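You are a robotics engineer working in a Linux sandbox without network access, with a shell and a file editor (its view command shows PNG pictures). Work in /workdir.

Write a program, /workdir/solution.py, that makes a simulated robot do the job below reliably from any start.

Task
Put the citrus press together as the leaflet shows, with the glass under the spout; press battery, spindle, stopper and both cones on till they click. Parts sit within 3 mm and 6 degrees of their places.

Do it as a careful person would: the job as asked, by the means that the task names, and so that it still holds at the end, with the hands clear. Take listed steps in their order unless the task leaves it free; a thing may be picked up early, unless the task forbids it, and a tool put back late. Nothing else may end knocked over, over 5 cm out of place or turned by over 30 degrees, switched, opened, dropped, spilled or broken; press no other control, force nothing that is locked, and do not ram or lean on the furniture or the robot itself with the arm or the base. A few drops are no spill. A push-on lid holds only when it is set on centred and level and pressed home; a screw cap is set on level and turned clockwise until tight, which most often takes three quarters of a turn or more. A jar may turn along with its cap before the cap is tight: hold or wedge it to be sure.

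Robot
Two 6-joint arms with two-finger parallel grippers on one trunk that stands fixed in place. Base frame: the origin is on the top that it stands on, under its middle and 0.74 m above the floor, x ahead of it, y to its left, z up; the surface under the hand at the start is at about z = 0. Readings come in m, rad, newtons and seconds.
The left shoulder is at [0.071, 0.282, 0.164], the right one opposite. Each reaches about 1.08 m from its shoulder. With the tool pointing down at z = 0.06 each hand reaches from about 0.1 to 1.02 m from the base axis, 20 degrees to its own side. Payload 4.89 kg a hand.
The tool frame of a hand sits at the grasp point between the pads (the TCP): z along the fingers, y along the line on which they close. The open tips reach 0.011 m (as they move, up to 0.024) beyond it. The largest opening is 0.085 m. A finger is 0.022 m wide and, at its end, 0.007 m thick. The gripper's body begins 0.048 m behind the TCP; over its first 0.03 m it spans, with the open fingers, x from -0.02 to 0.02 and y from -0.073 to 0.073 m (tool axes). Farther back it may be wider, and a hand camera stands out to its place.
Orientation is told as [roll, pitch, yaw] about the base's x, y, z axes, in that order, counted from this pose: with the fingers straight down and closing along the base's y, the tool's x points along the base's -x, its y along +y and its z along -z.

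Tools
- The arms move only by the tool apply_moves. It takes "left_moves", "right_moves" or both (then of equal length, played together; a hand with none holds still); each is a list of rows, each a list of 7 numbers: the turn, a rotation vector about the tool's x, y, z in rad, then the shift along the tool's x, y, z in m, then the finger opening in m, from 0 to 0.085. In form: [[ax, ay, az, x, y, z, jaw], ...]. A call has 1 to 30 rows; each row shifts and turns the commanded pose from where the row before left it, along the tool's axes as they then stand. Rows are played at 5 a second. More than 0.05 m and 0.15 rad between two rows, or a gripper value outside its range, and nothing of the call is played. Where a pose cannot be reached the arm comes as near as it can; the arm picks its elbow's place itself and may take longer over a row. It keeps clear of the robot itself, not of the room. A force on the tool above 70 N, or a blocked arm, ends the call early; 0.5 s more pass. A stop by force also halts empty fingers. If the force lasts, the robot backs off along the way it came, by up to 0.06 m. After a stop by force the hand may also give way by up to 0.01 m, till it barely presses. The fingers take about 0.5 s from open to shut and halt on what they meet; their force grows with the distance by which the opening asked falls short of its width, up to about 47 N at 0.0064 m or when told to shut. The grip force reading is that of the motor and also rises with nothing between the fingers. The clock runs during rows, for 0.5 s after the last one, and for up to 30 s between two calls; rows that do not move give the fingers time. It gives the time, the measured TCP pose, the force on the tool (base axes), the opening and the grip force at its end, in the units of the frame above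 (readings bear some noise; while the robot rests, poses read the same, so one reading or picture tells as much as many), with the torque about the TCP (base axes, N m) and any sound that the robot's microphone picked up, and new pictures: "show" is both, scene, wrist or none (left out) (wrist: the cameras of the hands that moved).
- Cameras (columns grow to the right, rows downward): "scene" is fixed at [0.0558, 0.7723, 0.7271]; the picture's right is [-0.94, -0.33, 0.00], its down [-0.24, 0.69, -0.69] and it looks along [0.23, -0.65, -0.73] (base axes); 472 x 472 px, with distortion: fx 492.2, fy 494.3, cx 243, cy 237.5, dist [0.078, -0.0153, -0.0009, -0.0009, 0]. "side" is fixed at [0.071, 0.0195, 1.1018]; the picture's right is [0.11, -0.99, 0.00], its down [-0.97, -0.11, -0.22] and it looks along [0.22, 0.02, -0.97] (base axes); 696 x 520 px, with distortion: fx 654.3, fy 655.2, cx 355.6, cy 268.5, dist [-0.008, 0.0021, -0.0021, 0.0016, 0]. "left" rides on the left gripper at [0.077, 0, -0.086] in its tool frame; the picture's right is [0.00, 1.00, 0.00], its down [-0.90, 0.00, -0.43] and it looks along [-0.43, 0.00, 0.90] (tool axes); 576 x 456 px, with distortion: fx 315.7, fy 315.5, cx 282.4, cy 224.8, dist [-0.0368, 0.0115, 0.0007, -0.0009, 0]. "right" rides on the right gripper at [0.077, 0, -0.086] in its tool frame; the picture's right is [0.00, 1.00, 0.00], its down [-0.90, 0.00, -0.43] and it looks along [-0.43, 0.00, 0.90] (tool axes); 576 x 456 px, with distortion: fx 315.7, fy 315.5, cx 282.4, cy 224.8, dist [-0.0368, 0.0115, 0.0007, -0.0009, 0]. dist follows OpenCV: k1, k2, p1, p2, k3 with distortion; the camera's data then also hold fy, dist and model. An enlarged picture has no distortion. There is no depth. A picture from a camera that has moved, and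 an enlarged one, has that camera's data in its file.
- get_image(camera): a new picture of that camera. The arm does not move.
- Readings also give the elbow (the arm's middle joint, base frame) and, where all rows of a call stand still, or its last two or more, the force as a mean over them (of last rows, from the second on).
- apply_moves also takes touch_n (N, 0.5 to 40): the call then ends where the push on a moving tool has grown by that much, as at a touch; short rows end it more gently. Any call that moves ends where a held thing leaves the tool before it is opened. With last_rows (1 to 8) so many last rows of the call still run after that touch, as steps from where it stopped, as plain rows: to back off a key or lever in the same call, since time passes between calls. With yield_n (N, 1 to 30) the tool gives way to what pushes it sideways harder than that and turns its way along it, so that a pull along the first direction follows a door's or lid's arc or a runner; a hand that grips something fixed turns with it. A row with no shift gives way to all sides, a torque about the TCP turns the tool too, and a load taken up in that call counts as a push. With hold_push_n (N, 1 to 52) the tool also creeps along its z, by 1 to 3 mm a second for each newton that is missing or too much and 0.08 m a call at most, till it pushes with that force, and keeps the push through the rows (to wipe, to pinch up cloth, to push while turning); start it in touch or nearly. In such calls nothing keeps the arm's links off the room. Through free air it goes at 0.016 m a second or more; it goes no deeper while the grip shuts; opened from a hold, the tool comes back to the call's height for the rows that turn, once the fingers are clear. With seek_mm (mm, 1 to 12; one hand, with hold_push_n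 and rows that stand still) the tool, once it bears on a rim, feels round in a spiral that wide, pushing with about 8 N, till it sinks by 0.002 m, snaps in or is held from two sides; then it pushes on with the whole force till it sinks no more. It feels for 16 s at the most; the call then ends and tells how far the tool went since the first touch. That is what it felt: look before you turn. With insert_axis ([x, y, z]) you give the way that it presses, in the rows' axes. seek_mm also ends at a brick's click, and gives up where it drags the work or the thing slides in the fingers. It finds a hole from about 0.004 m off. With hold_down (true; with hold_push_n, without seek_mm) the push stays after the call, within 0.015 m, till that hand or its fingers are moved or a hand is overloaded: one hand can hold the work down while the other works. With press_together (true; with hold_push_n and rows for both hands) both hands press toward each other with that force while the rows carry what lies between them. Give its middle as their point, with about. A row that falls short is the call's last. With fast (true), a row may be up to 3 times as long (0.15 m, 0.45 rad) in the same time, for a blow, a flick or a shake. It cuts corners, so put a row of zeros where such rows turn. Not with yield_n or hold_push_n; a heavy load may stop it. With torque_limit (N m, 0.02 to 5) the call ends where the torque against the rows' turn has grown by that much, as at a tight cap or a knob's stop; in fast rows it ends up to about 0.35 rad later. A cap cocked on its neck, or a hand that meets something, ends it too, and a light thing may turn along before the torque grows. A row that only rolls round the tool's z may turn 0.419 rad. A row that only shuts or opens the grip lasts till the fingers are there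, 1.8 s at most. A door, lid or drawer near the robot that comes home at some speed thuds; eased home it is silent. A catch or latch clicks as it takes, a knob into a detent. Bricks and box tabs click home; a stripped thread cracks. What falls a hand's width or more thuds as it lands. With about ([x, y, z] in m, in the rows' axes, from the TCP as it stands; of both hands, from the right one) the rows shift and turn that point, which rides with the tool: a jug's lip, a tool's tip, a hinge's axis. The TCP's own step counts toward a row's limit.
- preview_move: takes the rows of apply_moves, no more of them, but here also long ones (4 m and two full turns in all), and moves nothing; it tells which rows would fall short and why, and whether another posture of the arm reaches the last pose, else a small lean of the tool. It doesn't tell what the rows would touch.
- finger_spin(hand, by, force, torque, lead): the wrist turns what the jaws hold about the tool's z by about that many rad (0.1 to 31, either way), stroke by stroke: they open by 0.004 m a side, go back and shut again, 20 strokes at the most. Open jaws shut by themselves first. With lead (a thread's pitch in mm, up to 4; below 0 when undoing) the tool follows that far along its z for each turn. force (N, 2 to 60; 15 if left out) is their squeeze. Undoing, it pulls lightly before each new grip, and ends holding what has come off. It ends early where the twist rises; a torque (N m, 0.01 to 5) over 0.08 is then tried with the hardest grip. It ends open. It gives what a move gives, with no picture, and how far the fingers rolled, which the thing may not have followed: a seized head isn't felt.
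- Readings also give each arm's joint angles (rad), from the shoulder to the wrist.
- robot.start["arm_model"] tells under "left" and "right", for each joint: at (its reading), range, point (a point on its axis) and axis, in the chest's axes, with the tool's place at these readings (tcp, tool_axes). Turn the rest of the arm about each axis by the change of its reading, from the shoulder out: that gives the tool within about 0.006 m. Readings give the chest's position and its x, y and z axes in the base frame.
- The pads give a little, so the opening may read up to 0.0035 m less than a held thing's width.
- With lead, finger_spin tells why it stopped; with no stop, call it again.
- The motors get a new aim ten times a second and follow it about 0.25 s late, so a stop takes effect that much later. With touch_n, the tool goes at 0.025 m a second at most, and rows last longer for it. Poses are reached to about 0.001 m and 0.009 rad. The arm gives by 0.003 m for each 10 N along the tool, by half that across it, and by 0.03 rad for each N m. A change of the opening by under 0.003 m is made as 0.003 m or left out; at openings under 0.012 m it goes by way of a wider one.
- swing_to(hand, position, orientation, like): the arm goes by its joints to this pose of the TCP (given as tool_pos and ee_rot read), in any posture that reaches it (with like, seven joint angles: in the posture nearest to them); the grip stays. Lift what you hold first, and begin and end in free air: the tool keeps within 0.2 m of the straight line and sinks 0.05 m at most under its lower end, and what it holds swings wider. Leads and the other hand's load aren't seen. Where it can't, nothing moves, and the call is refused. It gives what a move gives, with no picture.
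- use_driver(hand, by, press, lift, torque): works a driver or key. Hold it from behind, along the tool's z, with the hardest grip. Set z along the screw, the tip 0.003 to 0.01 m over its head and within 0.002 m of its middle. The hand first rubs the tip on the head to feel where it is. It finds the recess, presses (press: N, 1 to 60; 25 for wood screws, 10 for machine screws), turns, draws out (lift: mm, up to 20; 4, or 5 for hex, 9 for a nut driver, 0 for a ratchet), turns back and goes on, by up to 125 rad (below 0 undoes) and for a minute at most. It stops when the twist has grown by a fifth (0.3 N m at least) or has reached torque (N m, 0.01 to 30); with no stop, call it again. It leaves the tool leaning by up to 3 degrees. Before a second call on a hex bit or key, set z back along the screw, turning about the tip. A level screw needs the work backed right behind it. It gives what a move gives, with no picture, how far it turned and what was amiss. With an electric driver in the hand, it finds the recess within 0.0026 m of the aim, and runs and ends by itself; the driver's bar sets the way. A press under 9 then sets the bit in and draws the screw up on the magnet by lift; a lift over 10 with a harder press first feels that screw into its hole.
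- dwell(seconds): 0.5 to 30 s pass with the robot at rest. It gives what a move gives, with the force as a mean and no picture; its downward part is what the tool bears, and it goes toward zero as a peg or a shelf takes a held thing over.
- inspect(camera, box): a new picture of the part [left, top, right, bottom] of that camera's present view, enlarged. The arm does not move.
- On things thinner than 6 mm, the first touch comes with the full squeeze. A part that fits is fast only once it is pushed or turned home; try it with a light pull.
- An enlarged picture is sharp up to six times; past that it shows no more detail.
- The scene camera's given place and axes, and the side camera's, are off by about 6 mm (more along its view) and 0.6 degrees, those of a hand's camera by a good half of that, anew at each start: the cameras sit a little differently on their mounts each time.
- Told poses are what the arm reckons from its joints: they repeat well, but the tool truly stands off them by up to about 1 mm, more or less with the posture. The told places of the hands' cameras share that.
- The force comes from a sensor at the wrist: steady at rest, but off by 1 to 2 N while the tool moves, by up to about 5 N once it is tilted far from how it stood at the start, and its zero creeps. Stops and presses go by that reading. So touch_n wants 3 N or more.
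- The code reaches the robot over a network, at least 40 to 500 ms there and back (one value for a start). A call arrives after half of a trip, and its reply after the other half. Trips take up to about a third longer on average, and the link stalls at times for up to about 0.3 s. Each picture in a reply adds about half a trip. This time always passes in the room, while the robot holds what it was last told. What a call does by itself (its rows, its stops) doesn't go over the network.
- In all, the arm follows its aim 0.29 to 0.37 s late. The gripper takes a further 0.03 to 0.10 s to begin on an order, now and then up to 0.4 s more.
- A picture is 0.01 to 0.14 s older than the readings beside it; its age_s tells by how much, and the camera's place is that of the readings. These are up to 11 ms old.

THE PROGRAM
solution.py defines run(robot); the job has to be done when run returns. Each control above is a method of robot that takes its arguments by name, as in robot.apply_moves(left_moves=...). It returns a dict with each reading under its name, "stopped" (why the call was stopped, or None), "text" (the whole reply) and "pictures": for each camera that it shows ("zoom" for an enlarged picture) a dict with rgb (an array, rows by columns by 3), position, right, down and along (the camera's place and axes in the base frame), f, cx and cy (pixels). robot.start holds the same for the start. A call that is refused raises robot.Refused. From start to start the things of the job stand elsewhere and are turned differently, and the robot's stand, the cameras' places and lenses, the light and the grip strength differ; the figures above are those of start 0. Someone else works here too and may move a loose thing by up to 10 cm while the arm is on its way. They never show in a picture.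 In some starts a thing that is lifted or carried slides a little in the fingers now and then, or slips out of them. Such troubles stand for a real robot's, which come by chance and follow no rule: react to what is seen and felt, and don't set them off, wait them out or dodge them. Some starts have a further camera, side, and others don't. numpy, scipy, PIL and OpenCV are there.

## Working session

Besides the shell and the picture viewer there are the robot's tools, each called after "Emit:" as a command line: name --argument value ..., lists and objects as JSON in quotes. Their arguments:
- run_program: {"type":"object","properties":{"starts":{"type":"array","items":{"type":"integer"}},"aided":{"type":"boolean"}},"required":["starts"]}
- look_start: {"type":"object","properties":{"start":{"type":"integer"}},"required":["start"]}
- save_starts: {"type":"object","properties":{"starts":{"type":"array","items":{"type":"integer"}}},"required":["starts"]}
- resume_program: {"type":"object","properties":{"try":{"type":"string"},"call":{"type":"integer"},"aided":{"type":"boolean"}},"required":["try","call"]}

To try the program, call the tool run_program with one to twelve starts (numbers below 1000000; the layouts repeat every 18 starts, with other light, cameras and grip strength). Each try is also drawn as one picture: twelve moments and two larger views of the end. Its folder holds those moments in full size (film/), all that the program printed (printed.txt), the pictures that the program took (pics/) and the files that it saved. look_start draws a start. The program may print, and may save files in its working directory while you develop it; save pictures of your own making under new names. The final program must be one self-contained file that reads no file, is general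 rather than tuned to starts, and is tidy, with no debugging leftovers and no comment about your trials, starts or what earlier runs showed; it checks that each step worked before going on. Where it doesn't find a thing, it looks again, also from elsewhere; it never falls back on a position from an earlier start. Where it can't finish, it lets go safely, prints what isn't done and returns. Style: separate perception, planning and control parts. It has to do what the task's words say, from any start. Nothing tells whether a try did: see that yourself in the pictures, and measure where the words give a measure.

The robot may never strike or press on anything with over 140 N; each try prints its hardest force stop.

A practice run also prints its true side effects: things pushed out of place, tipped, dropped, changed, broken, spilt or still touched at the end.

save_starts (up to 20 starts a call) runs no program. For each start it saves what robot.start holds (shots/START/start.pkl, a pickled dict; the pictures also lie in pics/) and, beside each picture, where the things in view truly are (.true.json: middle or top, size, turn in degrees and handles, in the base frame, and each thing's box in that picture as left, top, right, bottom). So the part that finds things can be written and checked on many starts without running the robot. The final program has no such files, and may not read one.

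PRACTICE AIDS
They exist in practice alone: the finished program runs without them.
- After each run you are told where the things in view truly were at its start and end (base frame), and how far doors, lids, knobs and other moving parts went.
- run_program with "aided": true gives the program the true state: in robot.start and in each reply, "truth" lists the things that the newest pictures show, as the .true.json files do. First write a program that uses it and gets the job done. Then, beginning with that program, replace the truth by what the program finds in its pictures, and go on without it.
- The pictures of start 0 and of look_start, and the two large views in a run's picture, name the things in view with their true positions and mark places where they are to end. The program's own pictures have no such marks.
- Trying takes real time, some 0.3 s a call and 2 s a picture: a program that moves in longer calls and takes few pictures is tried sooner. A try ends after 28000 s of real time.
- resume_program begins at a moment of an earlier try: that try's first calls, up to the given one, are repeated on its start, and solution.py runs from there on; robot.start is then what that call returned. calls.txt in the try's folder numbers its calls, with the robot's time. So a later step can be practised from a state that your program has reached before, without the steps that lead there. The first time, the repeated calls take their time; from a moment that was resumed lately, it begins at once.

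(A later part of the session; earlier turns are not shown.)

```bash
cd /workdir; cat dev/s1_geometry.py dev/s2_parts.py
```

```text
import math
from dataclasses import dataclass
from functools import cache, cached_property
from itertools import product

import cv2
import numpy as np
from scipy.optimize import least_squares
from scipy.spatial.transform import Rotation

# ======================================================================================
# Geometry: poses and solids
# ======================================================================================

MM = 0.001
X, Y, Z = np.eye(3)
DOWN = np.diag([-1.0, 1.0, -1.0])       # tool axes with the fingers straight down
HANDS = ("left", "right")


def rot(vector):
    return cv2.Rodrigues(np.asarray(vector, float))[0]


def rotvec(matrix):
    return Rotation.from_matrix(matrix).as_rotvec()


def unit(v):
    v = np.asarray(v, float)
    return v / np.maximum(np.linalg.norm(v, axis=-1, keepdims=True), 1e-12)


def wrap(angle):
    return (angle + np.pi) % (2 * np.pi) - np.pi


def frame(position=(0, 0, 0), axes=np.eye(3)):
    pose = np.eye(4)
    pose[:3, :3], pose[:3, 3] = axes, position
    return pose


def inv(pose):
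    return frame(-pose[:3, :3].T @ pose[:3, 3], pose[:3, :3].T)


def apply(pose, points):
    return np.asarray(points, float) @ pose[:3, :3].T + pose[:3, 3]


def shifted(pose, offset):
    return frame(pose[:3, 3] + offset, pose[:3, :3])


def turned(pose, vector, about):
    """The pose after a turn by a rotation vector about a point, both in the outer frame."""
    turn = rot(vector)
    return frame(about + turn @ (pose[:3, 3] - about), turn @ pose[:3, :3])


def angle_between(a, b):
    return math.atan2(np.linalg.norm(np.cross(a, b)), np.dot(a, b))


def turn_between(a, b):
    """The shortest rotation vector that takes direction a to direction b."""
    axis = np.cross(a, b)
    if np.linalg.norm(axis) < 1e-9:
        axis = np.cross(a, X if abs(a[0]) < 0.9 else Y)
    return unit(axis) * angle_between(a, b)


def heading(vector):
    return math.atan2(vector[1], vector[0])


def gap(a, b):
    """Distance and angle between two poses."""
    return np.linalg.norm(a[:3, 3] - b[:3, 3]), np.linalg.norm(rotvec(a[:3, :3].T @ b[:3, :3]))


def between(a, b, share):
    turn = rot(share * rotvec(b[:3, :3] @ a[:3, :3].T))
    return frame(a[:3, 3] + share * (b[:3, 3] - a[:3, 3]), turn @ a[:3, :3])


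def along_line(a, b, spacing):
    count = max(1, int(np.linalg.norm(b - a) / spacing))
    return a + np.outer((np.arange(count) + 0.5) / count, b - a)


def polygon_distance(points, corners):
    """Signed distance of 2D points from a closed polygon, below zero inside."""
    sides = np.roll(corners, -1, 0) - corners
    rel = points[:, None] - corners
    share = np.clip((rel * sides).sum(2) / np.maximum((sides ** 2).sum(1), 1e-12), 0, 1)
    distance = np.sqrt(((rel - share[..., None] * sides) ** 2).sum(2).min(1))
    straddles = (rel[..., 1] < 0) != (rel[..., 1] < sides[:, 1])
    beside = (rel[..., 0] * sides[:, 1] - rel[..., 1] * sides[:, 0]) * sides[:, 1] < 0
    return np.where((straddles & beside).sum(1) % 2 == 1, -distance, distance)


class Lathe:
    """A solid of revolution about z.

    profile: its (radius, height) corners in mm, counter-clockwise. creases: the corners that
    show as a line even where they aren't on the silhouette. notch: half the angle of a gap at +x.
    """

    def __init__(self, profile, creases=(), centre=(0, 0), notch=0.0):
        self.profile = np.array(profile, float) * MM
        self.creases, self.notch = creases, notch
        self.centre = np.array([*centre, 0.0]) * MM
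        self.sides = np.roll(self.profile, -1, 0) - self.profile
        self.normals = unit(self.sides[:, ::-1] * [1, -1])

    def outline(self, eye, spacing):
        """Points on the edges seen from eye: places, tangents and outward normals."""
        eye = eye - self.centre
        reach, bearing = math.hypot(eye[0], eye[1]), heading(eye)
        pieces = []
        for k, (r, z) in enumerate(self.profile):
            if r <= 0:
                continue
            count = max(8, int(2 * np.pi * r / spacing))
            angles = (np.arange(count) + 0.5) * 2 * np.pi / count
            before, after = self.normals[k - 1], self.normals[k]
            ray = np.stack([reach * np.cos(angles - bearing) - r, np.full(count, eye[2] - z)], 1)
            convex = before[0] * after[1] - before[1] * after[0] > 0
            silhouette = ((ray @ before > 0) != (ray @ after > 0)) & convex
            keep = silhouette | ((k in self.creases) & (ray @ before > 0) & (ray @ after > 0))
            out = np.stack([np.cos(angles), np.sin(angles), np.zeros(count)], 1)[keep]
            middle = unit(before + after)
            pieces.append((r * out + z * Z, out[:, [1, 0, 2]] * [-1, 1, 0], middle[0] * out + middle[1] * Z))
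        for (r, z), side, (nr, nz) in zip(self.profile, self.sides, self.normals):
            if nr < 1e-3 or np.linalg.norm(side) < spacing / 2:
                continue
            cosine = (nr * r - nz * (eye[2] - z)) / (nr * reach + 1e-12)
            for sign in (1, -1) if abs(cosine) < 1 else ():
                angle = bearing + sign * math.acos(cosine)
                out = np.array([math.cos(angle), math.sin(angle), 0])
                start, step = r * out + z * Z, side[0] * out + side[1] * Z
                places = along_line(start, start + step, spacing)
                ones = np.ones((len(places), 1))
                pieces.append((places, ones * unit(step), ones * (nr * out + nz * Z)))
        places, tangents, normals = (np.concatenate(a) for a in zip(*pieces))
        keep = np.abs(np.arctan2(places[:, 1], places[:, 0])) >= self.notch
        return places[keep] + self.centre, tangents[keep], normals[keep]

    def hides(self, points, eye):
        start, ray = (points - self.centre)[:, None], (eye - points)[:, None]
        (r0, z0), (nr, nz) = self.profile.T, self.normals.T
        flat = np.abs(nr) < 1e-6
        p, q = nr * r0 - nz * (start[..., 2] - z0), -nz * ray[..., 2]
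        a = nr ** 2 * (ray[..., :2] ** 2).sum(2) - q * q
        b = nr ** 2 * (ray[..., :2] * start[..., :2]).sum(2) - p * q
        c = nr ** 2 * (start[..., :2] ** 2).sum(2) - p * p
        disc = np.where(flat, 0.0, b * b - a * c)
        root, hidden = np.sqrt(np.maximum(disc, 0)), np.zeros(len(points), bool)
        for sign in (1, -1):
            t = (sign * root - b) / np.where(np.abs(a) < 1e-14, 1e-14, a)
            hit = start + t[..., None] * ray
            dr, dz = np.hypot(hit[..., 0], hit[..., 1]) - r0, hit[..., 2] - z0
            share = (dr * self.sides[:, 0] + dz * self.sides[:, 1]) / (self.sides ** 2).sum(1)
            on_side = (disc >= 0) & (share >= 0) & (share <= 1) & (np.abs(dr * nr + dz * nz) < 1e-5)
            hidden |= (on_side & (t > 0) & (t < 1)).any(1)
        return hidden

    def distance(self, points):
        rel = points - self.centre
        return polygon_distance(np.stack([np.hypot(rel[:, 0], rel[:, 1]), rel[:, 2]], 1), self.profile)

    def corners(self):
        angles = np.linspace(0, 2 * np.pi, 24, endpoint=False)
        out = np.stack([np.cos(angles), np.sin(angles), 0 * angles], 1)
        return np.concatenate([r * out + z * Z for r, z in self.profile if r > 0]) + self.centre


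class Prism:
    """A convex upright prism: corners in mm, counter-clockwise, between two heights.

    rounding: the radius of its edges, by which its silhouette draws in.
    """

    def __init__(self, corners, bottom, top, creases=True, rounding=0.0):
        self.plan, self.bottom, self.top = np.array(corners, float) * MM, bottom * MM, top * MM
        self.creases, self.rounding = creases, rounding * MM
        sides = np.roll(self.plan, -1, 0) - self.plan
        walls = unit(np.c_[sides[:, 1], -sides[:, 0], np.zeros(len(sides))])
        self.normals = np.r_[walls, [Z, -Z]]
        self.offsets = np.r_[(walls[:, :2] * self.plan).sum(1), self.top, -self.bottom]

    def outline(self, eye, spacing):
        count, pieces = len(self.plan), []
        facing = self.normals @ eye > self.offsets
        for k in range(count):
            a, b = self.plan[k], self.plan[(k + 1) % count]
            for start, end, other in (((*a, self.top), (*b, self.top), count),
                                      ((*a, self.bottom), (*b, self.bottom), count + 1),
                                      ((*a, self.bottom), (*a, self.top), (k - 1) % count)):
                if facing[k] != facing[other] or (self.creases and facing[k]):
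                    start, end = np.array(start), np.array(end)
                    places = along_line(start, end, spacing)
                    ones = np.ones((len(places), 1))
                    pieces.append((places, ones * unit(end - start), ones * (self.normals[k] + self.normals[other])))
        places, tangents, corners = (np.concatenate(a) for a in zip(*pieces))
        outward = unit(np.cross(tangents, places - eye))
        outward *= np.sign((outward * corners).sum(1, keepdims=True))
        return places + self.rounding * (outward - corners), tangents, unit(corners)

    def hides(self, points, eye):
        rate = (eye - points) @ self.normals.T
        t = (self.offsets - self.rounding / 3 - points @ self.normals.T) / np.where(np.abs(rate) < 1e-12, 1e-12, rate)
        enter, leave = np.where(rate < 0, t, 0).max(1), np.where(rate >= 0, t, 1).min(1)
        return np.maximum(enter, 0) < np.minimum(leave, 1)

    def distance(self, points):
        beyond = points @ self.normals.T - self.offsets
        side, end = beyond[:, :-2].max(1), beyond[:, -2:].max(1)
        return np.hypot(np.maximum(side, 0), np.maximum(end, 0)) + np.minimum(np.maximum(side, end), 0)

    def corners(self):
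        rim = np.concatenate([np.linspace(a, b, 3, endpoint=False)
                              for a, b in zip(self.plan, np.roll(self.plan, -1, 0))])
        return np.concatenate([np.c_[rim, np.full(len(rim), z)] for z in (self.bottom, self.top)])


class Lines:
    """Straight edges, each from one point to another (mm), that always show and hide nothing."""

    def __init__(self, *ends):
        self.ends = np.array(ends, float) * MM

    def outline(self, eye, spacing):
        runs = [along_line(a, b, spacing) for a, b in self.ends]
        tangents = np.repeat(unit(self.ends[:, 1] - self.ends[:, 0]), [len(run) for run in runs], 0)
        return np.concatenate(runs), tangents, 0 * tangents

    def hides(self, points, eye):
        return np.zeros(len(points), bool)

    def corners(self):
        return self.ends.reshape(-1, 3)


def box(xs, ys, zs, **more):
    return Prism([(xs[0], ys[0]), (xs[1], ys[0]), (xs[1], ys[1]), (xs[0], ys[1])], *zs, **more)


def cylinder(radius, bottom, top, **more):
    return Lathe([(0, bottom), (radius, bottom), (radius, top), (0, top)], **more)


class Shape:
    """A union of solids in a frame of its own.

    tints: the colours of its first solids. clear: the solids that hide nothing. flutes: how far
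    its true outline wavers about theirs (mm).
    """

    def __init__(self, *solids, tints=(), clear=(), flutes=0.0):
        self.solids, self.tints, self.flutes = solids, tints, flutes * MM
        self.opaque = [solid for k, solid in enumerate(solids) if k not in clear]
        self.points = np.concatenate([s.corners() for s in solids])
        self.low, self.high = self.points.min(0), self.points.max(0)
        self.middle = (self.low + self.high) / 2
        self.radius = np.linalg.norm(self.points - self.middle, axis=1).max()

    def outline(self, eye, spacing):
        """Points on the visible edges: places, tangents, outward normals and the solid of each."""
        pieces = [solid.outline(eye, spacing) for solid in self.solids]
        owners = np.repeat(np.arange(len(pieces)), [len(piece[0]) for piece in pieces])
        places, tangents, normals = (np.concatenate(a) for a in zip(*pieces))
        keep = ~self.hides(places + 0.2 * MM * normals, eye)
        return places[keep], tangents[keep], normals[keep], owners[keep]

    def hides(self, points, eye):
        hidden = np.zeros(len(points), bool)
        for solid in self.opaque:
            hidden |= solid.hides(points, eye)
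        return hidden

    def distance(self, points):
        return np.min([s.distance(points) for s in self.solids], 0)


# ======================================================================================
# The press and its parts (mm). Each part's frame has z up and its origin at the foot, as assembled.
# ======================================================================================

BOARD_TOP = 8 * MM

FOOT = [(-95.5, -22), (-93.5, -31), (-86, -39), (-30, -65), (30, -65), (122, -41.5), (133, -34),
        (137.5, -22)]
FOOT += [(x, -y) for x, y in reversed(FOOT)]

BASE = Shape(
    Prism(FOOT, 0.5, 11.5, creases=False),
    cylinder(60.9, 11.5, 99.7, creases=(1,)),
    Lathe([(57, 99.7), (60.9, 99.7), (60.9, 105.4), (57, 105.4)], creases=(2, 3), notch=0.2),
    Lathe([(5.3, 99.7), (12.9, 99.7), (12.9, 105.4), (6.2, 105.4), (5.3, 104.5)], creases=(1, 4)),
    box((60, 69.8), (-9, 9), (93, 99.7)),
    box((-89.7, -86.2), (-24, 24), (11.5, 43.5), creases=False),
    box((-64.8, -61.3), (-24, 24), (11.5, 43.5), creases=False),
    box((-89.7, -61.3), (20.7, 24), (11.5, 43.5), creases=False),
    box((-89.7, -61.3), (-24, -20.7), (11.5, 43.5), creases=False),
    Lathe([(34.7, 11.5), (37, 11.5), (37, 14.7), (34.7, 14.7)], creases=(3,), centre=(100, 0)))

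LEAFLET = Shape(Prism([(0, 0), (190, 0), (190, 262), (186, 265)], -210, 210), tints=("plain",))
LEAFLET_UPRIGHT = frame(axes=np.array([[1.0, 0, 0], [0, 0, -1], [0, 1, 0]]))
BOARD = Shape(box((-125, 125), (-145, 145), (0, 8), creases=False), tints=("plain",))
SOCKET = Shape(Lathe([(5.5, 0), (15, 0), (12.5, 13.5), (5.5, 13.5)], creases=(2, 3)))

ANY_PITCH = tuple(range(-180, 180, 10))
LEANING = tuple(range(-48, 49, 8))
SLANTING = tuple(sign * pitch for pitch in range(36, 61, 6) for sign in (1, -1))


@dataclass(frozen=True)
class Grip:
    """A place on a part that the pads can pinch (mm)."""
    width: float
    low: float                  # the pads bear on the part from this height ...
    high: float                 # ... to this one
    wall: float = 0.0           # radius of the wall that is pinched; 0 for a grip right across
    azimuths: tuple = ()        # closing directions in degrees; none where any will do
    pitches: tuple = LEANING    # angles of the fingers from the part's downward axis, in degrees
    by_corner: bool = False     # with a corner of the pads, as a whole pad would wedge in the part
    squeeze: float = 10.0       # how far the opening asked falls short of the width
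    plays: tuple = (15, 9, 5)   # how much wider the fingers may be on their way to it, the best first
    parting: float = 8.0        # how much wider they let go of it
    cost: float = 0.0

    @property
    def release(self):
        return (self.width + self.parting) * MM


@dataclass(frozen=True)
class Part:
    name: str
    shape: Shape
    seat: tuple                 # place of its origin in the base's frame (mm)
    grips: tuple
    onto: str = "base"          # the part that takes it
    rests: tuple = (0,)         # tilts of its axis at which it lies still, in degrees
    upsets: tuple = (180,)      # further ones, after a fall
    stopovers: tuple = (0,)     # those in which it may be put down to change the grasp
    symmetry: int = 0           # how many turns about z look alike; 0 for a round part
    entry: float = 10.0         # how far above the end of its way in it first meets the press (mm)
    drop: tuple = ()            # where the fingers can't follow it home: it is let go so far aside and above (mm)
    clicks: bool = False
    shiny: bool = False         # from afar it shows by its highlight rather than by its outline
    turns_over: bool = False    # alike either way up

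    @property
    def height(self):
        return self.shape.points[:, 2].max()


PARTS = (
    Part("battery", Shape(box((-10, 10), (-20, 20), (0, 52), creases=False, rounding=2),
                          box((-10, 10), (-20, 20), (52, 64), creases=False, rounding=2), tints=("blue", "dark")),
         (-75.5, 0, 15),
         (Grip(40, 42, 64, azimuths=(90, 270), pitches=ANY_PITCH),
          Grip(40, 21, 43, azimuths=(90, 270), pitches=ANY_PITCH, cost=1),
          Grip(20, 42, 64, azimuths=(0, 180), pitches=ANY_PITCH, cost=1)),
         rests=(0, 90, 180), upsets=(78, 102), stopovers=(0, 90), symmetry=2, entry=29, clicks=True),
    Part("drip dish", Shape(Lathe([(0, 0), (32.2, 0), (32.9, 12.7), (30.1, 12.7), (30.1, 2.8), (0, 2.8)],
                                  creases=(2, 3, 4))),
         (100, 0, 12), (Grip(66, 3, 12.5),), entry=3),
    Part("glass", Shape(Lathe([(0, 0), (26, 0), (27.8, 71.6), (25, 71.6), (23, 6), (0, 6)], creases=(2, 3)),
                        cylinder(23, 5.9, 6), clear=(0, 1)),
         (100, 0, 15), (Grip(55, 48, 72, pitches=ANY_PITCH, squeeze=4),),
         upsets=(88.5, 180), entry=10),
    Part("spindle", Shape(Lathe([(0, 0), (3.8, 0), (4.9, 1.1), (4.9, 18), (8.9, 18), (8.9, 23), (5, 23),
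                                 (5, 60.5), (3.5, 62), (0, 62)], creases=(1, 4, 5, 8))),
         (0, 0, 88), (Grip(10, 38, 60, pitches=ANY_PITCH), Grip(10, 26, 46, pitches=ANY_PITCH, cost=0.5),
                      Grip(10, 1, 16, pitches=ANY_PITCH, cost=2)),
         rests=(96,), upsets=(0, 78, 108), stopovers=(96,), entry=18, clicks=True, shiny=True),
    Part("seal ring", Shape(Lathe([(14.5, 0), (18, 0), (19, 1), (19, 7.7), (17.9, 8.8), (14.5, 8.8)],
                                  creases=(5,)), tints=("red",)),
         (0, 0, 100), (Grip(7, 0.8, 8, wall=15.5, pitches=SLANTING, by_corner=True, plays=(14, 9), parting=6),),
         entry=36, drop=(7.2, 14), turns_over=True),
    Part("collector", Shape(
        Lathe([(20, 0), (55.8, 0), (55.8, 33.6), (52.9, 33.6), (52.9, 3), (22.9, 3), (22.9, 10.8),
               (14.1, 17.4), (10.9, 17.4), (10.9, 16), (20, 9)], creases=(2, 3, 6, 8)),
        box((55, 72), (-8, 8), (0.3, 9.6)),
        Lathe([(4.9, 0), (8.9, 0), (8.9, 13), (4.9, 13)], creases=(2, 3), centre=(80, 0))),
         (0, 0, 100), (Grip(3.5, 15, 34, wall=54.4, plays=(17, 11), parting=9.5),), symmetry=1, entry=6),
    Part("stopper", Shape(Lathe([(0, 0), (3.4, 0), (4.4, 1), (4.4, 11.2), (9.9, 11.2), (9.9, 22), (8.6, 23.4),
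                                 (0, 23.4)]), tints=("red",)),
         (80, 0, 103), (Grip(20, 12, 22, pitches=ANY_PITCH),), "collector",
         rests=(0, 180), upsets=(64, 90), stopovers=(0, 90), entry=10, clicks=True),
    Part("sieve", Shape(Lathe([(12, 0), (49, 0), (50, 1), (50, 14), (57.7, 14), (57.7, 27), (54.9, 27),
                               (54.9, 17), (47, 17), (47, 3), (12, 3)], creases=(5, 6, 7, 8, 10))),
         (0, 0, 120), (Grip(3.5, 19, 27, wall=56.3, plays=(17, 11), parting=9.5),), "collector", entry=14),
    Part("small cone", Shape(Lathe([(0, 0), (25.9, 0), (25.9, 2.3), (21, 2.3), (20.7, 12), (16.5, 22.4),
                                    (10.3, 30), (2, 37), (0, 37)], creases=(2,)), tints=("yellow",), flutes=0.2),
         (0, 0, 126), (Grip(42, 4, 14),), entry=24, clicks=True),
    Part("large cone", Shape(Lathe([(0, 0), (28.8, 0), (28.6, 9), (26.7, 18.5), (21.8, 28), (14, 38.5), (2, 48),
                                    (0, 48)]), tints=("orange",), flutes=0.8),
         (0, 0, 129), (Grip(57, 2.5, 12),), entry=34, clicks=True),
    Part("dust cover", Shape(Lathe([(0, 0), (53.8, 0), (53.8, 24.2), (43, 36), (30, 46), (0, 46)], creases=(2, 4)),
                             Lathe([(0, 46), (9, 46), (10, 60), (8, 62), (0, 62)], creases=(2,)), clear=(0,)),
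         (0, 0, 137), (Grip(20, 49, 60),), "sieve", entry=10),
)
PART = {part.name: part for part in PARTS}


def seat_pose(part, base):
    return base @ frame(np.array(part.seat) * MM)


# ======================================================================================
# The robot's build
# ======================================================================================

JAW_MAX = 0.085
CAMERA_MOUNT = frame((0.077, 0, -0.086), np.array([[0, -0.902, -0.431], [1, 0, 0], [0, -0.431, 0.902]])
                     / [1, math.hypot(0.902, 0.431), math.hypot(0.902, 0.431)])
PAD_EDGES = Shape(Lines(*[[(x, side * y, z) for x, y, z in ends] for side in (1, -1) for ends in (
    ((11, 43.9, -25.4), (11, 43.9, 7)), ((11, 49.1, -25.4), (11, 49.1, 7)), ((11, 44.6, -26.4), (11, 48.4, -26.4)),
    ((-10.8, 42.55, -25.4), (-10.8, 42.55, 7)), ((-6, 42.55, 10.85), (6, 42.55, 10.85)))]))     # with the jaws open


def tip_reach(opening):
    """How far the fingertips stand beyond the TCP; they swing back as they open."""
    link = 0.06
    return 0.024 - link + math.sqrt(link ** 2 - (opening / 2 - 0.005) ** 2)


def finger_shape(opening):
    """The fingers as solids in the tool frame, for telling what they hide."""
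    half, tip = opening / 2 / MM, tip_reach(opening) / MM
    solids = []
    for s in (1, -1):
        solids.append(box((-12, 12), sorted((s * (half - 0.3), s * (half + 9.5))), (tip - 40, tip + 1)))
        solids.append(box((-21, 21), sorted((s * (half + 1), s * (half + 33))), (tip - 75, tip - 33)))
    return Shape(*solids, box((-38, 38), (-40, 40), (-120, -62)))


@cache
def hand_spheres(opening):
    """The gripper and its camera as spheres in the tool frame: x, y, z, radius, margin to keep."""
    half, tip = opening / 2, tip_reach(opening)
    spheres = []
    for s in (1, -1):
        for x, back in product((-0.0105, -0.005, 0, 0.005, 0.0105), (0.0005, 0.006, 0.013, 0.022, 0.032)):
            spheres += [(x, s * (half + out), tip - back, 0.0005, 0.0008) for out in (0.0005, 0.0061)]
        for x, (out, back) in product((-0.007, 0, 0.007), ((0.009, 0.004), (0.0113, 0.01), (0.0118, 0.019),
                                                           (0.012, 0.028))):
            spheres.append((x, s * (half + out), tip - back, 0.0005, 0.0005))
        for x in (-0.007, 0.007):
            spheres += [(x, s * (half + 0.008), tip - 0.038, 0.007, 0.0015),
                        (x, s * (half + 0.017), tip - 0.046, 0.007, 0.002),
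                        (x, s * (half + 0.025), tip - 0.054, 0.008, 0.002),
                        (x, s * (half / 2 + 0.043), -0.064, 0.012, 0.003), (x, s * 0.052, -0.083, 0.016, 0.003)]
        for x in (-0.012, 0, 0.012):
            spheres += [(x, s * (half + 0.007), tip - 0.046, 0.008, 0.002),
                        (x, s * (half / 2 + 0.01), -0.058, 0.008, 0.002)]
        spheres += [(x, s * 0.018, -0.083, 0.02, 0.003) for x in (-0.014, 0.014)]
    spheres += [(0, 0, -0.108, 0.04, 0.004), (0, 0, -0.135, 0.042, 0.005), (0.05, 0, -0.11, 0.015, 0.006),
                (0.081, 0, -0.095, 0.027, 0.008)]
    return np.array(spheres)


class Chain:
    """Kinematics of one arm, with the elbow up and the wrist as it stands at the start."""

    UPPER, FORE, OFFSET, WRIST, TOOL = 0.425, 0.392, 0.134, 0.1, 0.242

    def __init__(self, hand, start):
        model = start["arm_model"][hand]
        self.side = 1 if hand == "right" else -1
        self.shoulder = np.array(start["chest position"]) + model["point"][0]
        self.low, self.high = np.delete(np.array(model["range"]), 2, 0).T + [[0.05], [-0.05]]
        self.low[2], self.low[4], self.high[4] = 0.3, 0.3, np.pi - 0.3      # off the singular postures

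    def joints_at(self, qs):
        """Sideways axis, elbow, three wrist points and tool poses for rows of joint angles."""
        qs = np.atleast_2d(qs)
        azimuth = self.side * qs[:, :1]
        ahead = np.cos(azimuth) * X + np.sin(azimuth) * Y
        aside = self.side * (np.cos(azimuth) * Y - np.sin(azimuth) * X)

        def leaning(angle):
            return np.sin(angle)[:, None] * ahead + np.cos(angle)[:, None] * Z

        elbow = self.shoulder + self.UPPER * leaning(qs[:, 1])
        first = elbow + self.FORE * leaning(qs[:, 1] + qs[:, 2])
        second = first + self.OFFSET * aside
        lean = qs[:, 1] + qs[:, 2] - qs[:, 3] + np.pi / 2
        link = leaning(lean)
        third = second + self.WRIST * link
        tz = np.cos(qs[:, 4:5]) * aside + np.sin(qs[:, 4:5]) * leaning(lean + np.pi / 2)
        tx = -np.cos(qs[:, 5:]) * link - self.side * np.sin(qs[:, 5:]) * np.cross(tz, link)
        tools = np.tile(np.eye(4), (len(qs), 1, 1))
        tools[:, :3] = np.stack([tx, np.cross(tz, tx), tz, third + self.TOOL * tz], 2)
        return aside, elbow, first, second, third, tools

    def forward(self, qs):
        return self.joints_at(qs)[-1]

    def inverse(self, poses):
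        """Joint angles for tool poses; rows of NaN where there are none."""
        poses = np.reshape(poses, (-1, 4, 4))
        tx, tz = poses[:, :3, 0], poses[:, :3, 2]
        third = poses[:, :3, 3] - self.TOOL * tz - self.shoulder
        reach = np.hypot(third[:, 0], third[:, 1])
        azimuth = (np.arctan2(third[:, 1], third[:, 0])
                   - self.side * np.arcsin(np.minimum(self.OFFSET / reach, 1)))[:, None]
        ahead = np.cos(azimuth) * X + np.sin(azimuth) * Y
        aside = self.side * (np.cos(azimuth) * Y - np.sin(azimuth) * X)
        lean = np.arctan2((tz * ahead).sum(1), tz[:, 2]) - np.pi / 2
        link = np.sin(lean)[:, None] * ahead + np.cos(lean)[:, None] * Z
        second = third - self.WRIST * link
        out, up = (second * ahead).sum(1), second[:, 2]
        cosine = (out ** 2 + up ** 2 - self.UPPER ** 2 - self.FORE ** 2) / (2 * self.UPPER * self.FORE)
        bend = np.arccos(np.clip(cosine, -1, 1))
        lift = np.arctan2(out, up) - np.arctan2(self.FORE * np.sin(bend), self.UPPER + self.FORE * np.cos(bend))
        qs = np.stack([self.side * azimuth[:, 0], lift, bend, wrap(lift + bend + np.pi / 2 - lean - 1.8) + 1.8,
                       np.arccos(np.clip((tz * aside).sum(1), -1, 1)),
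                       self.side * np.arctan2(-(tx * np.cross(tz, link)).sum(1), -(tx * link).sum(1))], 1)
        qs[(reach < self.OFFSET + 0.03) | (qs < self.low).any(1) | (qs > self.high).any(1)] = np.nan
        return qs

    def link_spheres(self, qs):
        """Spheres round the links, from the pedestal out: centres, radii, and the link of each."""
        aside, elbow, first, second, third, tools = self.joints_at(qs)
        shoulder = self.shoulder + 0 * elbow
        link, tz = (third - second) / self.WRIST, tools[:, :3, 2]
        tubes = ((shoulder - 0.13 * Z, shoulder + 0.015 * Z, 0.072, 3, 0),
                 (shoulder + 0.08 * aside, shoulder + 0.16 * aside, 0.068, 2, 0),
                 (shoulder + 0.138 * aside, elbow + 0.138 * aside, 0.058, 9, 0),
                 (elbow, elbow + 0.16 * aside, 0.066, 4, 1),
                 (elbow + 0.007 * aside, first + 0.007 * aside, 0.047, 9, 1),
                 (first - 0.02 * aside, second, 0.047, 5, 2),
                 (second - 0.03 * link, third, 0.047, 4, 2),
                 (third - 0.03 * tz, third + 0.08 * tz, 0.046, 4, 3))
        centres = np.concatenate([np.linspace(a, b, n, axis=1) for a, b, _, n, _ in tubes], 1)
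        counts = [tube[3] for tube in tubes]
        return centres, np.repeat([t[2] for t in tubes], counts), np.repeat([t[4] for t in tubes], counts), tools
```

```bash
cd /workdir; cat dev/s4_planning.py
```

```text
# ======================================================================================
# Planning: what is where, free paths, grasps
# ======================================================================================

PARKED = np.array([0.0, -0.25, 1.15, 0.9, np.pi / 2, 0.0])
STAND = Shape(box((-115, 70), (-55, 55), (0, 130)), box((-75, 5), (-18, 18), (130, 300)),
              box((-120, -35), (-18, 18), (300, 480)), box((-175, -75), (-18, 18), (480, 720)),
              box((-270, -50), (-100, 100), (720, 950)))


class World:
    """What is known of the table: the press, the loose parts and whatever else is in the way."""

    def __init__(self):
        self.current = False            # whether all this may still be trusted
        self.base = None
        self.loose = {}                 # name: pose in the robot's frame
        self.fitted = {}                # name: pose in the base's frame
        self.boards, self.sockets = [], []
        self.leaflet = None
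        self.shunned = []               # hands and tool poses at which something went wrong
        self.right_end, self.left_end, self.far_end = -0.58, 0.68, 0.68

    def press(self):
        """The base and what has been put on it, as shapes with their poses."""
        if self.base is None:
            return []
        return [(BASE, self.base)] + [(PART[n].shape, self.base @ p) for n, p in self.fitted.items()]

    def fixtures(self):
        things = [(STAND, frame())] + [(BOARD, p) for p in self.boards] + [(SOCKET, p) for p in self.sockets]
        if self.leaflet is None:
            return things + [(Shape(box((440, 750), (-600, 600), (0, 270))), frame())]
        return things + [(LEAFLET, self.leaflet)]

    def grounded(self, part, pose):
        """A measured pose, moved up or down a little so that the part touches what it lies on."""
        points = apply(pose, part.shape.points)
        heights = points[:, 2].copy()
        for board in self.boards:
            heights -= BOARD_TOP * (polygon_distance(apply(inv(board), points)[:, :2], BOARD.solids[0].plan) < -MM)
        return shifted(pose, -np.clip(heights.min(), -3 * MM, 3 * MM) * Z) if heights.min() < 6 * MM else pose

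    def obstacles(self, without=None):
        """All that is in the way, but for one shape."""
        things = self.fixtures() + [(PART[name].shape, pose) for name, pose in self.loose.items()]
        things += self.press() or [(Shape(box((100, 500), (-600, 600), (0, 120))), frame())]
        return [(shape, pose) for shape, pose in things if shape is not without]

    def hiders(self, without=None):
        """What has been found and may hide things, but for one shape."""
        things = [(PART[name].shape, pose) for name, pose in self.loose.items()] + self.press()
        things += [(SOCKET, pose) for pose in self.sockets] + [(LEAFLET, self.leaflet)]
        return [(shape, pose) for shape, pose in things if shape is not without and pose is not None]


def clearances(points, room, obstacles, most=0.03):
    """For each point, how much more than its room it has to the table and the obstacles, up to most."""
    slack = np.minimum(points[:, 2] - room, most)
    low, high = points.min(0) - room.max() - most, points.max(0) + room.max() + most
    for shape, pose in obstacles:
        middle = apply(pose, shape.middle)
        if np.linalg.norm(middle - np.clip(middle, low, high)) < shape.radius:
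            local = apply(inv(pose), points)
            near = np.flatnonzero(np.maximum(shape.low - local, local - shape.high).max(1) < room + most)
            if len(near):
                slack[near] = np.minimum(slack[near], shape.distance(local[near]) - room[near])
    return slack


@dataclass
class Transfer:
    """A way for one hand to take a part and bring it to its seat, or to a rest on the table."""
    cost: float
    hand: str
    grip: Grip
    opening: float
    pick: np.ndarray                    # tool poses
    place: np.ndarray
    rest: np.ndarray = None             # the part's pose there, unless it goes to its seat


@dataclass
class Load:
    """A part in a hand."""
    part: Part
    in_tool: np.ndarray
    transfer: Transfer
    planned: np.ndarray                 # how it lay in the tool for that transfer; None once that is void

    @property
    def as_planned(self):
        if self.planned is None:
            return False
        middle = self.part.shape.middle
        shift = np.linalg.norm(apply(self.in_tool, middle) - apply(self.planned, middle))
        return shift < 3 * MM and angle_between(self.in_tool[:3, 2], self.planned[:3, 2]) < math.radians(6)


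class Planner:
    def __init__(self, world, start):
        self.world = world
        self.chains = {hand: Chain(hand, start) for hand in HANDS}
        self.random = np.random.default_rng(0)

    def hand_slack(self, tools, opening, obstacles, load=None, most=0.03):
        """For each tool pose, the spare room of the gripper and its load; below zero they touch."""
        spheres = hand_spheres(opening)
        centres, room = spheres[:, :3], spheres[:, 3] + spheres[:, 4]
        if load is not None:
            centres = np.r_[centres, apply(load.in_tool, load.part.shape.points)]
            room = np.r_[room, np.zeros(len(load.part.shape.points))]
        tools = np.reshape(tools, (-1, 4, 4))
        points = centres @ tools[:, :3, :3].transpose(0, 2, 1) + tools[:, None, :3, 3]
        slack = clearances(points.reshape(-1, 3), np.tile(room, len(tools)), obstacles, most)
        return slack.reshape(len(tools), -1).min(1)

    def body(self, hand, qs):
        """Coarse spheres round an arm and its gripper: centres, radii, links (4 is the gripper)."""
        centres, radii, links, tools = self.chains[hand].link_spheres(qs)
        gripper = np.array([(0, 0, -0.11, 0.05), (0.08, 0, -0.095, 0.03), (0, 0.04, -0.06, 0.04),
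                            (0, -0.04, -0.06, 0.04), (0, 0.03, -0.005, 0.03), (0, -0.03, -0.005, 0.03)])
        carried = gripper[:, :3] @ tools[:, :3, :3].transpose(0, 2, 1) + tools[:, None, :3, 3]
        return np.concatenate([centres, carried], 1), np.r_[radii, gripper[:, 3]], np.r_[links, [4] * len(gripper)]

    def arm_slack(self, hand, qs, obstacles, other=PARKED):
        """For each posture, the spare room of the links: to things, walls, themselves and the other arm."""
        qs = np.atleast_2d(qs)
        valid = ~np.isnan(qs[:, 0])
        result = np.full(len(qs), -1.0)
        if not valid.any():
            return result
        centres, radii, links = self.body(hand, qs[valid])
        count = len(centres)

        def apart(a, ra, b, rb):
            distances = np.linalg.norm(a[:, :, None] - b[:, None], axis=3) - ra[:, None] - rb
            return distances.reshape(count, -1).min(1)

        outer = (links > 0) & (links < 4)
        things = clearances(centres[:, outer].reshape(-1, 3), np.tile(radii[outer] + 0.008, count), obstacles)
        walls = np.minimum.reduce([centres[..., 1] - self.world.right_end, self.world.left_end - centres[..., 1],
                                   self.world.far_end - centres[..., 0]]) - radii
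        theirs, their_radii, _ = self.body(other_hand(hand), other)
        result[valid] = np.minimum.reduce([
            things.reshape(count, -1).min(1), walls.min(1), apart(centres, radii, theirs, their_radii) - 0.05,
            apart(centres[:, links >= 2], radii[links >= 2], centres[:, links == 0], radii[links == 0]) - 0.012,
            apart(centres[:, links == 4], radii[links == 4], centres[:, links == 1], radii[links == 1]) - 0.012])
        return result

    def route(self, hand, start, goal, opening, load=None, other=PARKED):
        """Postures to pass on a free way from start to goal, or None."""
        chain = self.chains[hand]
        obstacles = self.world.obstacles()

        def slack(qs):
            return np.minimum(self.hand_slack(chain.forward(qs), opening, obstacles, load) - 0.015,
                              self.arm_slack(hand, qs, obstacles, other))

        ends = chain.forward([start, goal])[:, :3, 3]
        tight = np.minimum(slack(np.array([start, goal])), 0) - 0.001

        def free(a, b):
            qs = np.linspace(a, b, 2 + int(np.abs(b - a) @ [30, 30, 22, 14, 10, 5]))
            away = np.linalg.norm(chain.forward(qs)[:, None, :3, 3] - ends, axis=2)
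            allowed = np.minimum(tight * np.clip(1.5 - away / 0.12, 0, 1), 0).min(1)
            return bool((slack(qs) >= allowed).all())

        if free(start, goal):
            return [goal]
        lifted = [chain.inverse(shifted(pose, rise * Z))[0]
                  for rise in (0.06, 0.12, 0.2) for pose in chain.forward([start, goal])]
        middle = chain.forward((start + goal) / 2)[0]
        lifted += [chain.inverse(shifted(middle, rise * Z))[0] for rise in (0.08, 0.16)]
        strays = start + (goal - start) * self.random.random((60, 1)) + self.random.normal(0, 0.35, (60, 6))
        vias = [q for q in lifted + [PARKED] + list(np.clip(strays, chain.low, chain.high))
                if not np.isnan(q[0]) and slack(q[None])[0] >= 0]
        vias.sort(key=lambda q: np.linalg.norm(q - start) + np.linalg.norm(q - goal))
        reached, leading = [], []
        for via in vias:
            from_start, to_goal = free(start, via), free(via, goal)
            if from_start and to_goal:
                return [via, goal]
            for first, second in ([(via, q) for q in leading[:3]] if from_start else
                                  [(q, via) for q in reached[:3]] if to_goal else []):
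                if free(first, second):
                    return [first, second, goal]
            reached += [via] * from_start
            leading += [via] * to_goal
        return None

    def posture_slack(self, hand, tools, obstacles, other=PARKED):
        """Joint angles for tool poses, and the spare room of the links in each."""
        qs = self.chains[hand].inverse(tools)
        return qs, self.arm_slack(hand, qs, obstacles, other)

    def viewpoints(self, hand, now, shape, pose, count, distance, opening, hiders):
        """Free tool poses, near each other, from which the camera sees a shape from different sides."""
        middle = apply(pose, shape.middle)
        tools = np.array([looking_at(middle, *np.radians([azimuth, elevation]), distance)
                          for azimuth in range(0, 360, 20) for elevation in (42, 55, 70, 85)])
        obstacles = self.world.obstacles()
        qs, slack = self.posture_slack(hand, tools, obstacles)
        free = np.flatnonzero((slack > 0.005) & (self.hand_slack(tools, opening, obstacles) > 0.018))
        eyes = (tools @ CAMERA_MOUNT)[:, :3, 3]
        points = apply(pose, shape.points[::7])
        hidden = np.zeros(len(tools))
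        for other, at in hiders:
            if np.linalg.norm(apply(at, other.middle) - middle) < other.radius + 0.12:
                local = apply(inv(at), points)
                hidden[free] += [other.hides(local, apply(inv(at), eyes[k])).mean() for k in free]
        rays, chosen = unit(eyes - middle), []
        while len(chosen) < count and len(free):
            alike = np.max([rays[free] @ rays[k] for k in chosen] + [np.full(len(free), 0.6)], 0)
            costs = effort(now, qs[free]) + 8 * hidden[free] + 12 * alike + 2 * np.abs(rays[free, 2] - 0.8)
            chosen.append(free[costs.argmin()])
            now, free = qs[chosen[-1]], free[free != chosen[-1]]
        return list(tools[chosen])


def effort(a, b):
    """How much of a move lies between postures."""
    return np.abs(b - a) @ [1.0, 1.0, 0.8, 0.5, 0.5, 0.3]


def other_hand(hand):
    return HANDS[1 - HANDS.index(hand)]


def looking_at(target, azimuth, elevation, distance):
    """The tool pose whose camera sees the target clear of the fingers, from this side and height."""
    along = -(math.cos(elevation) * (math.cos(azimuth) * X + math.sin(azimuth) * Y) + math.sin(elevation) * Z)
    right = math.sin(azimuth) * X - math.cos(azimuth) * Y
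    axes = np.stack([right, np.cross(along, right), along], 1) @ rot([-0.22, 0, 0])
    return frame(target - distance * along, axes) @ inv(CAMERA_MOUNT)


APPROACH = 0.045                        # the straight run of the fingers to a part and away from it
RISE = 0.022                            # how far a part is first lifted straight up
LIFT = 0.06


@dataclass(frozen=True, eq=False)
class Grasps:
    """Grasps of a part from one direction that differ in how far the fingers reach."""
    grip: Grip
    tools: np.ndarray                   # the tool's poses in the part's frame
    costs: np.ndarray

    @property
    def lean(self):
        """0 for fingers straight down the part's axis, 1 for fingers across it."""
        return 1 + self.tools[0, 2, 2]


@cache
def grasps_of(part):
    """The grasps of a part, up to its symmetry."""
    found = []
    for grip in part.grips:
        centre, half = (grip.low + grip.high) / 2, (grip.high - grip.low) / 2
        line = np.outer(np.linspace(-half, half, 40), Z)
        spheres = hand_spheres((grip.width + 4.5) * MM)
        for azimuth, side, pitch in product(grip.azimuths or (0,), (1, -1) if grip.wall else (0,), grip.pitches):
            y = rot(math.radians(azimuth) * Z) @ X
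            z = rot(math.radians(pitch) * y) @ -Z
            x = np.cross(y, z)
            across, aside = abs(x[2]), 13 * x[2] * grip.by_corner
            deepest, options = half * abs(z[2]) + 8 * across, []
            for depth in np.arange(deepest, -8, -1.0 - half / 20):
                covered = (line @ z < depth - 2.5 * across ** 4) & (np.abs(line @ x - aside) < 11)
                contact, bite = 2 * half * covered.mean(), depth + half * abs(z[2])
                tips = (centre * Z + side * grip.wall * y + depth * z + aside * x) * MM
                tool = frame(tips - tip_reach(grip.width * MM) * z, np.stack([x, y, z], 1))
                room = part.shape.distance(apply(tool, spheres[:, :3])) - spheres[:, 3] - spheres[:, 4]
                if contact > min(0.9 * half, 7) and room.min() > 0:
                    firmness = min(contact / min(2 * half, 16), bite / 6, 1)
                    options.append((tool, grip.cost + 4 * (1 - firmness) + 0.02 * (deepest - depth)))
            if options:
                found.append(Grasps(grip, *map(np.array, zip(*options))))
    return sorted(found, key=lambda grasps: grasps.costs.min() + 3 * grasps.lean)


def alike_poses(part, pose, step=15):
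    """The poses in which a part looks as it does in this one."""
    if part.turns_over and pose[2, 2] < 0:
        pose = pose @ frame(part.height * Z, DOWN)
    if not part.symmetry:
        pose = pose @ frame(axes=rot(heading(pose[2, :3]) * Z))
    return pose @ np.array([frame(axes=rot(math.radians(angle) * Z))
                            for angle in range(0, 360, 360 // part.symmetry if part.symmetry else step)])


def drop_offset(part, tool, seat):
    """From its seat to where a part is let go, for a tool pose that holds it in that seat."""
    aside, up = part.drop or (0, 0)
    closing = tool[:3, 1]
    return (aside * np.sign((tool - seat)[:3, 3] @ closing) * closing + up * Z) * MM


def way_in(part, base):
    """Offsets from its seat at which a part stops on its way in: high above, hovering, just clear."""
    outward = base[:3, :3] @ unit([*part.seat[:2], 0])
    clear = (part.entry + 2) * MM
    high = max(clear + 0.045, 0.165 - part.seat[2] * MM if not outward.any() else 0.07)
    return high * Z + 0.025 * outward, (clear + 0.008) * Z + 0.004 * outward, clear * Z


def backed(tools, distance):
    return tools @ frame(-distance * Z)


def raised(tools, offset):
    return frame(offset) @ tools


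def lifted(tools):
    """Where a hand has come clear with what it took at these poses."""
    return raised(backed(tools, APPROACH), RISE * Z)


class GraspPlanner:
    """Chooses the hand, the grasp and, where one grasp won't do, a rest for changing it."""

    def __init__(self, planner, part):
        self.planner, self.world, self.part = planner, planner.world, part
        self.obstacles = self.world.obstacles(without=part.shape)
        self.seatings = {}

    def rate(self, hand, tools, stops, leeway=0.0):
        """The cost of working at tool poses (depths, turns); infinite where something is in the way.

        stops: the poses passed, each as a shift, a distance back along the fingers and an opening.
        leeway: how much of the usual margins may be given up.
        """
        costs = np.where(tools[..., 2, 2] < -0.3, 1.5 * (1 + tools[..., 2, 2]) + 6 * tools[..., 2, 1] ** 2, np.inf)
        for _, tool in (entry for entry in self.world.shunned if entry[0] == hand):
            costs += 1.5 * ((np.linalg.norm((tools - tool)[..., :3, 3], axis=2) < 0.03)
                            & ((tools * tool)[..., :3, :3].sum((2, 3)) > 2.8))
        for shift, back, _ in stops[:1] + stops[-2:]:
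            live = np.flatnonzero(np.isfinite(costs[0]))
            if len(live):
                passed = raised(backed(tools[len(tools) // 2, live], back), shift)
                qs, slack = self.planner.posture_slack(hand, passed, self.obstacles)
                strain = 0.3 * ramp(slack, 0.025, 0) + 0.04 * effort(PARKED, qs)
                costs[:, live] += np.where(slack < -3 * leeway, np.inf, strain)
        room = np.full(costs.shape, 2 * MM)
        for shift, back, opening in stops:
            live = np.isfinite(costs) & (room >= -leeway)
            if live.any():
                passed = raised(backed(tools[live], back), shift)
                slack = self.planner.hand_slack(passed, opening, self.obstacles, most=2 * MM)
                room[live] = np.minimum(room[live], slack)
        return np.where(room < -leeway, np.inf, costs + 1.5 * ramp(room, 2 * MM, 0) - 3 * np.minimum(room, 0) / MM)

    def picks(self, hand, pose, grasps, leeway=0.0):
        """For each of the grasps: the cost of taking the part with it, the tool's pose, the opening."""
        tools, width = alike_poses(self.part, pose) @ grasps.tools[:, None], grasps.grip.width * MM
        best, rows = np.full(tools.shape[:2], np.inf), np.arange(len(tools))
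        openings = np.zeros(tools.shape[:2])
        for play, extra in zip(grasps.grip.plays, (0, 0.7, 2)):
            opening = min(width + play * MM, JAW_MAX)
            if best.min() > extra + 1.5:
                costs = extra + self.rate(hand, tools, [
                    (0 * Z, 0, width), (0 * Z, 0, opening), (0 * Z, 0.015, opening), (RISE * Z, 0, width),
                    (0 * Z, APPROACH, opening), (RISE * Z, APPROACH, width)], leeway)
                openings[costs < best], best = opening, np.minimum(best, costs)
        turns = best.argmin(1)
        return grasps.costs + best[rows, turns], tools[rows, turns], openings[rows, turns]

    def places(self, hand, poses, grasps, offsets, leeway=0.0):
        """For each of the grasps: the cost of leaving the part in one of the poses, and the tool's pose."""
        tools, width, release = poses @ grasps.tools[:, None], grasps.grip.width * MM, grasps.grip.release
        costs = self.rate(hand, tools, [(0 * Z, 0, release), (-0.7 * MM * Z, 0, width), (0 * Z, 0.02, release),
                                        *[(offset, 0, width) for offset in offsets[::-1]], (0 * Z, APPROACH, release)],
                          leeway)
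        return costs.min(1), tools[np.arange(len(tools)), costs.argmin(1)]

    def seating(self, hand, grasps):
        if (hand, grasps) not in self.seatings:
            seats = alike_poses(self.part, seat_pose(self.part, self.world.base))
            seats = seats @ frame(drop_offset(self.part, grasps.tools[0], frame()))
            costs, tools = self.places(hand, seats, grasps, way_in(self.part, self.world.base),
                                       2.5 * MM * bool(self.part.drop))
            self.seatings[hand, grasps] = costs + (4 if self.part.clicks else 2) * grasps.lean, tools
        return self.seatings[hand, grasps]

    def to_seat(self, pose, hands=HANDS, limit=np.inf, leeway=0.0):
        """The best transfer straight to the part's seat that costs less than limit, or None."""
        best = None
        for grasps, hand in product(grasps_of(self.part), hands):
            if grasps.costs.min() + 2 * grasps.lean < limit and grasps.lean < 0.7:
                place_costs, places = self.seating(hand, grasps)
                if (grasps.costs + place_costs).min() < limit:
                    costs, picks, openings = self.picks(hand, pose, grasps, leeway)
                    k = (costs + place_costs).argmin()
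                    if costs[k] + place_costs[k] < limit:
                        limit = costs[k] + place_costs[k]
                        best = Transfer(limit, hand, grasps.grip, openings[k], picks[k], places[k])
        return best

    def free_spots(self, near, count=3):
        """Level places with room all round, on a board or on the table."""
        places = grid((0.24, 0.46, -0.48, 0.48), 0.02).reshape(-1, 3)
        room, radius = np.full(len(places), 0.11), self.part.shape.radius
        for shape, pose in self.obstacles:
            if shape is BOARD:
                edge = polygon_distance(apply(inv(pose), places)[:, :2], shape.solids[0].plan)
                places[edge < 0, 2] = BOARD_TOP
                room[np.abs(edge) < radius + 0.008] = 0
            else:
                outline = cv2.convexHull(np.float32(apply(pose, shape.points)[:, :2]))[:, 0]
                room = np.minimum(room, polygon_distance(places[:, :2], outline))
        merit = room - 0.08 * np.linalg.norm(places - near, axis=1) - 0.15 * np.abs(places[:, 0] - 0.34)
        spots = []
        for k in np.argsort(-merit):
            apart = all(np.linalg.norm(places[k] - spot) > 0.07 for spot in spots)
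            if len(spots) < count and room[k] > radius + 0.012 and apart:
                spots.append(places[k])
        return spots

    def to_rest(self, takes, rest, limit):
        """The best transfer to a rest that costs less than limit, given the ways to take the part."""
        best = None
        for hand, grasps, costs, picks, openings in takes:
            if costs.min() < limit:
                place_costs, places = self.places(hand, alike_poses(self.part, rest), grasps, [LIFT * Z])
                k = (costs + place_costs).argmin()
                if costs[k] + place_costs[k] < limit:
                    limit = costs[k] + place_costs[k]
                    best = Transfer(limit, hand, grasps.grip, openings[k], picks[k], places[k],
                                    places[k] @ inv(grasps.tools[k]))
        return best

    def takes(self, pose, hands, leeway=0.0):
        """The ways to take the part, the cheapest first."""
        takes = [(hand, grasps, *self.picks(hand, pose, grasps, leeway))
                 for grasps in grasps_of(self.part) for hand in hands]
        return sorted((take for take in takes if np.isfinite(take[2].min())), key=lambda take: take[2].min())

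    def by_a_rest(self, takes, near, further):
        """The best transfer to a rest from which the part can go on, by further rests at most, or None."""
        best, limit = None, np.inf
        for spot in self.free_spots(near) if takes else ():
            for axes in rest_axes(self.part, self.part.stopovers, 45):
                rest = resting(self.part.shape, axes, spot, spot[2])
                onward = self.to_seat(rest, limit=limit - takes[0][2].min())
                leave = self.to_rest(takes, rest, limit - onward.cost if onward else np.inf) if onward or further else None
                if leave and not onward and not best:
                    onward = self.by_a_rest(self.takes(rest, HANDS), spot, further - 1)
                if leave and onward:
                    best, limit = leave, leave.cost + onward.cost
                    best.cost = limit
            if best:
                return best
        return None

    def plan(self, pose, hands=HANDS):
        """The next transfer for the part as it lies now, or None."""
        level = self.world.grounded(self.part, pose)
        for leeway in (0.0, 2 * MM):
            transfer = self.to_seat(level, hands, leeway=leeway)
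            if transfer is None:
                takes = self.takes(level, hands, leeway)
                transfer = self.by_a_rest(takes, level[:3, 3], 0) or self.by_a_rest(takes, level[:3, 3], 1)
            if transfer:
                transfer.pick = shifted(transfer.pick, pose[:3, 3] - level[:3, 3])
                return transfer
        return None

    def onward(self, load, seat_allowed):
        """A new transfer for a part as it lies in the hand, or None."""
        old, in_tool = load.transfer, load.in_tool
        if self.part.turns_over and in_tool[2, 2] > 0:
            in_tool = in_tool @ frame(self.part.height * Z, DOWN)
        grasps = Grasps(old.grip, inv(in_tool)[None], np.zeros(1))
        if seat_allowed:
            costs, places = self.seating(old.hand, grasps)
            if np.isfinite(costs[0]):
                return Transfer(costs[0], old.hand, old.grip, old.opening, old.pick, places[0])
        takes = [(old.hand, grasps, grasps.costs, [old.pick], [old.opening])]
        return self.by_a_rest(takes, old.pick[:3, 3], 0) or self.by_a_rest(takes, old.pick[:3, 3], 1)

    def best_of(self, tools, stops, costs):
        """The hand and the tool pose, out of these with their own costs, that are best to work at, or None."""
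        costs = np.array([self.rate(hand, np.array([tools]), stops)[0] for hand in HANDS]) + costs
        hand, k = np.unravel_index(costs.argmin(), costs.shape)
        return (HANDS[hand], tools[k]) if np.isfinite(costs.min()) else None

    def pressing(self, top):
        """A hand and a tool pose that have the shut fingertips just over a point, or None."""
        tools, costs = [], []
        for lean, yaw in product((0, 15, -15, 30, -30), range(0, 360, 15)):
            axes = rot(math.radians(yaw) * Z) @ DOWN @ rot(math.radians(lean) * Y)
            tip = np.array([-7 * MM * np.sign(axes[2, 0]) * bool(lean), 3.5 * MM, tip_reach(0)])
            tools.append(frame(top + 5 * MM * Z - axes @ tip, axes))
            costs.append(20 * (1 + axes[2, 2]))
        return self.best_of(tools, [(0 * Z, 0, 0.0), (APPROACH * Z, 0, 0.0)], costs)

    def centring(self, seat, side, wide, narrow):
        """A hand and a tool pose whose fingers, closing from wide to narrow, push a part from this side to its seat."""
        tools, costs = [], []
        for veer, flip in product((0, 15, -15, 30, -30), (0, 180)):
            axes = rot((heading(side) + math.radians(veer + flip + 90)) * Z) @ DOWN
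            tools.append(frame(seat[:3, 3] - 0.7 * MM * unit(side) + (tip_reach(narrow) + 2 * MM) * Z, axes))
            costs.append(abs(veer) / 15)
        return self.best_of(tools, [(0 * Z, 0, narrow), (0 * Z, 0, wide), (LIFT * Z, 0, wide)], costs)
```

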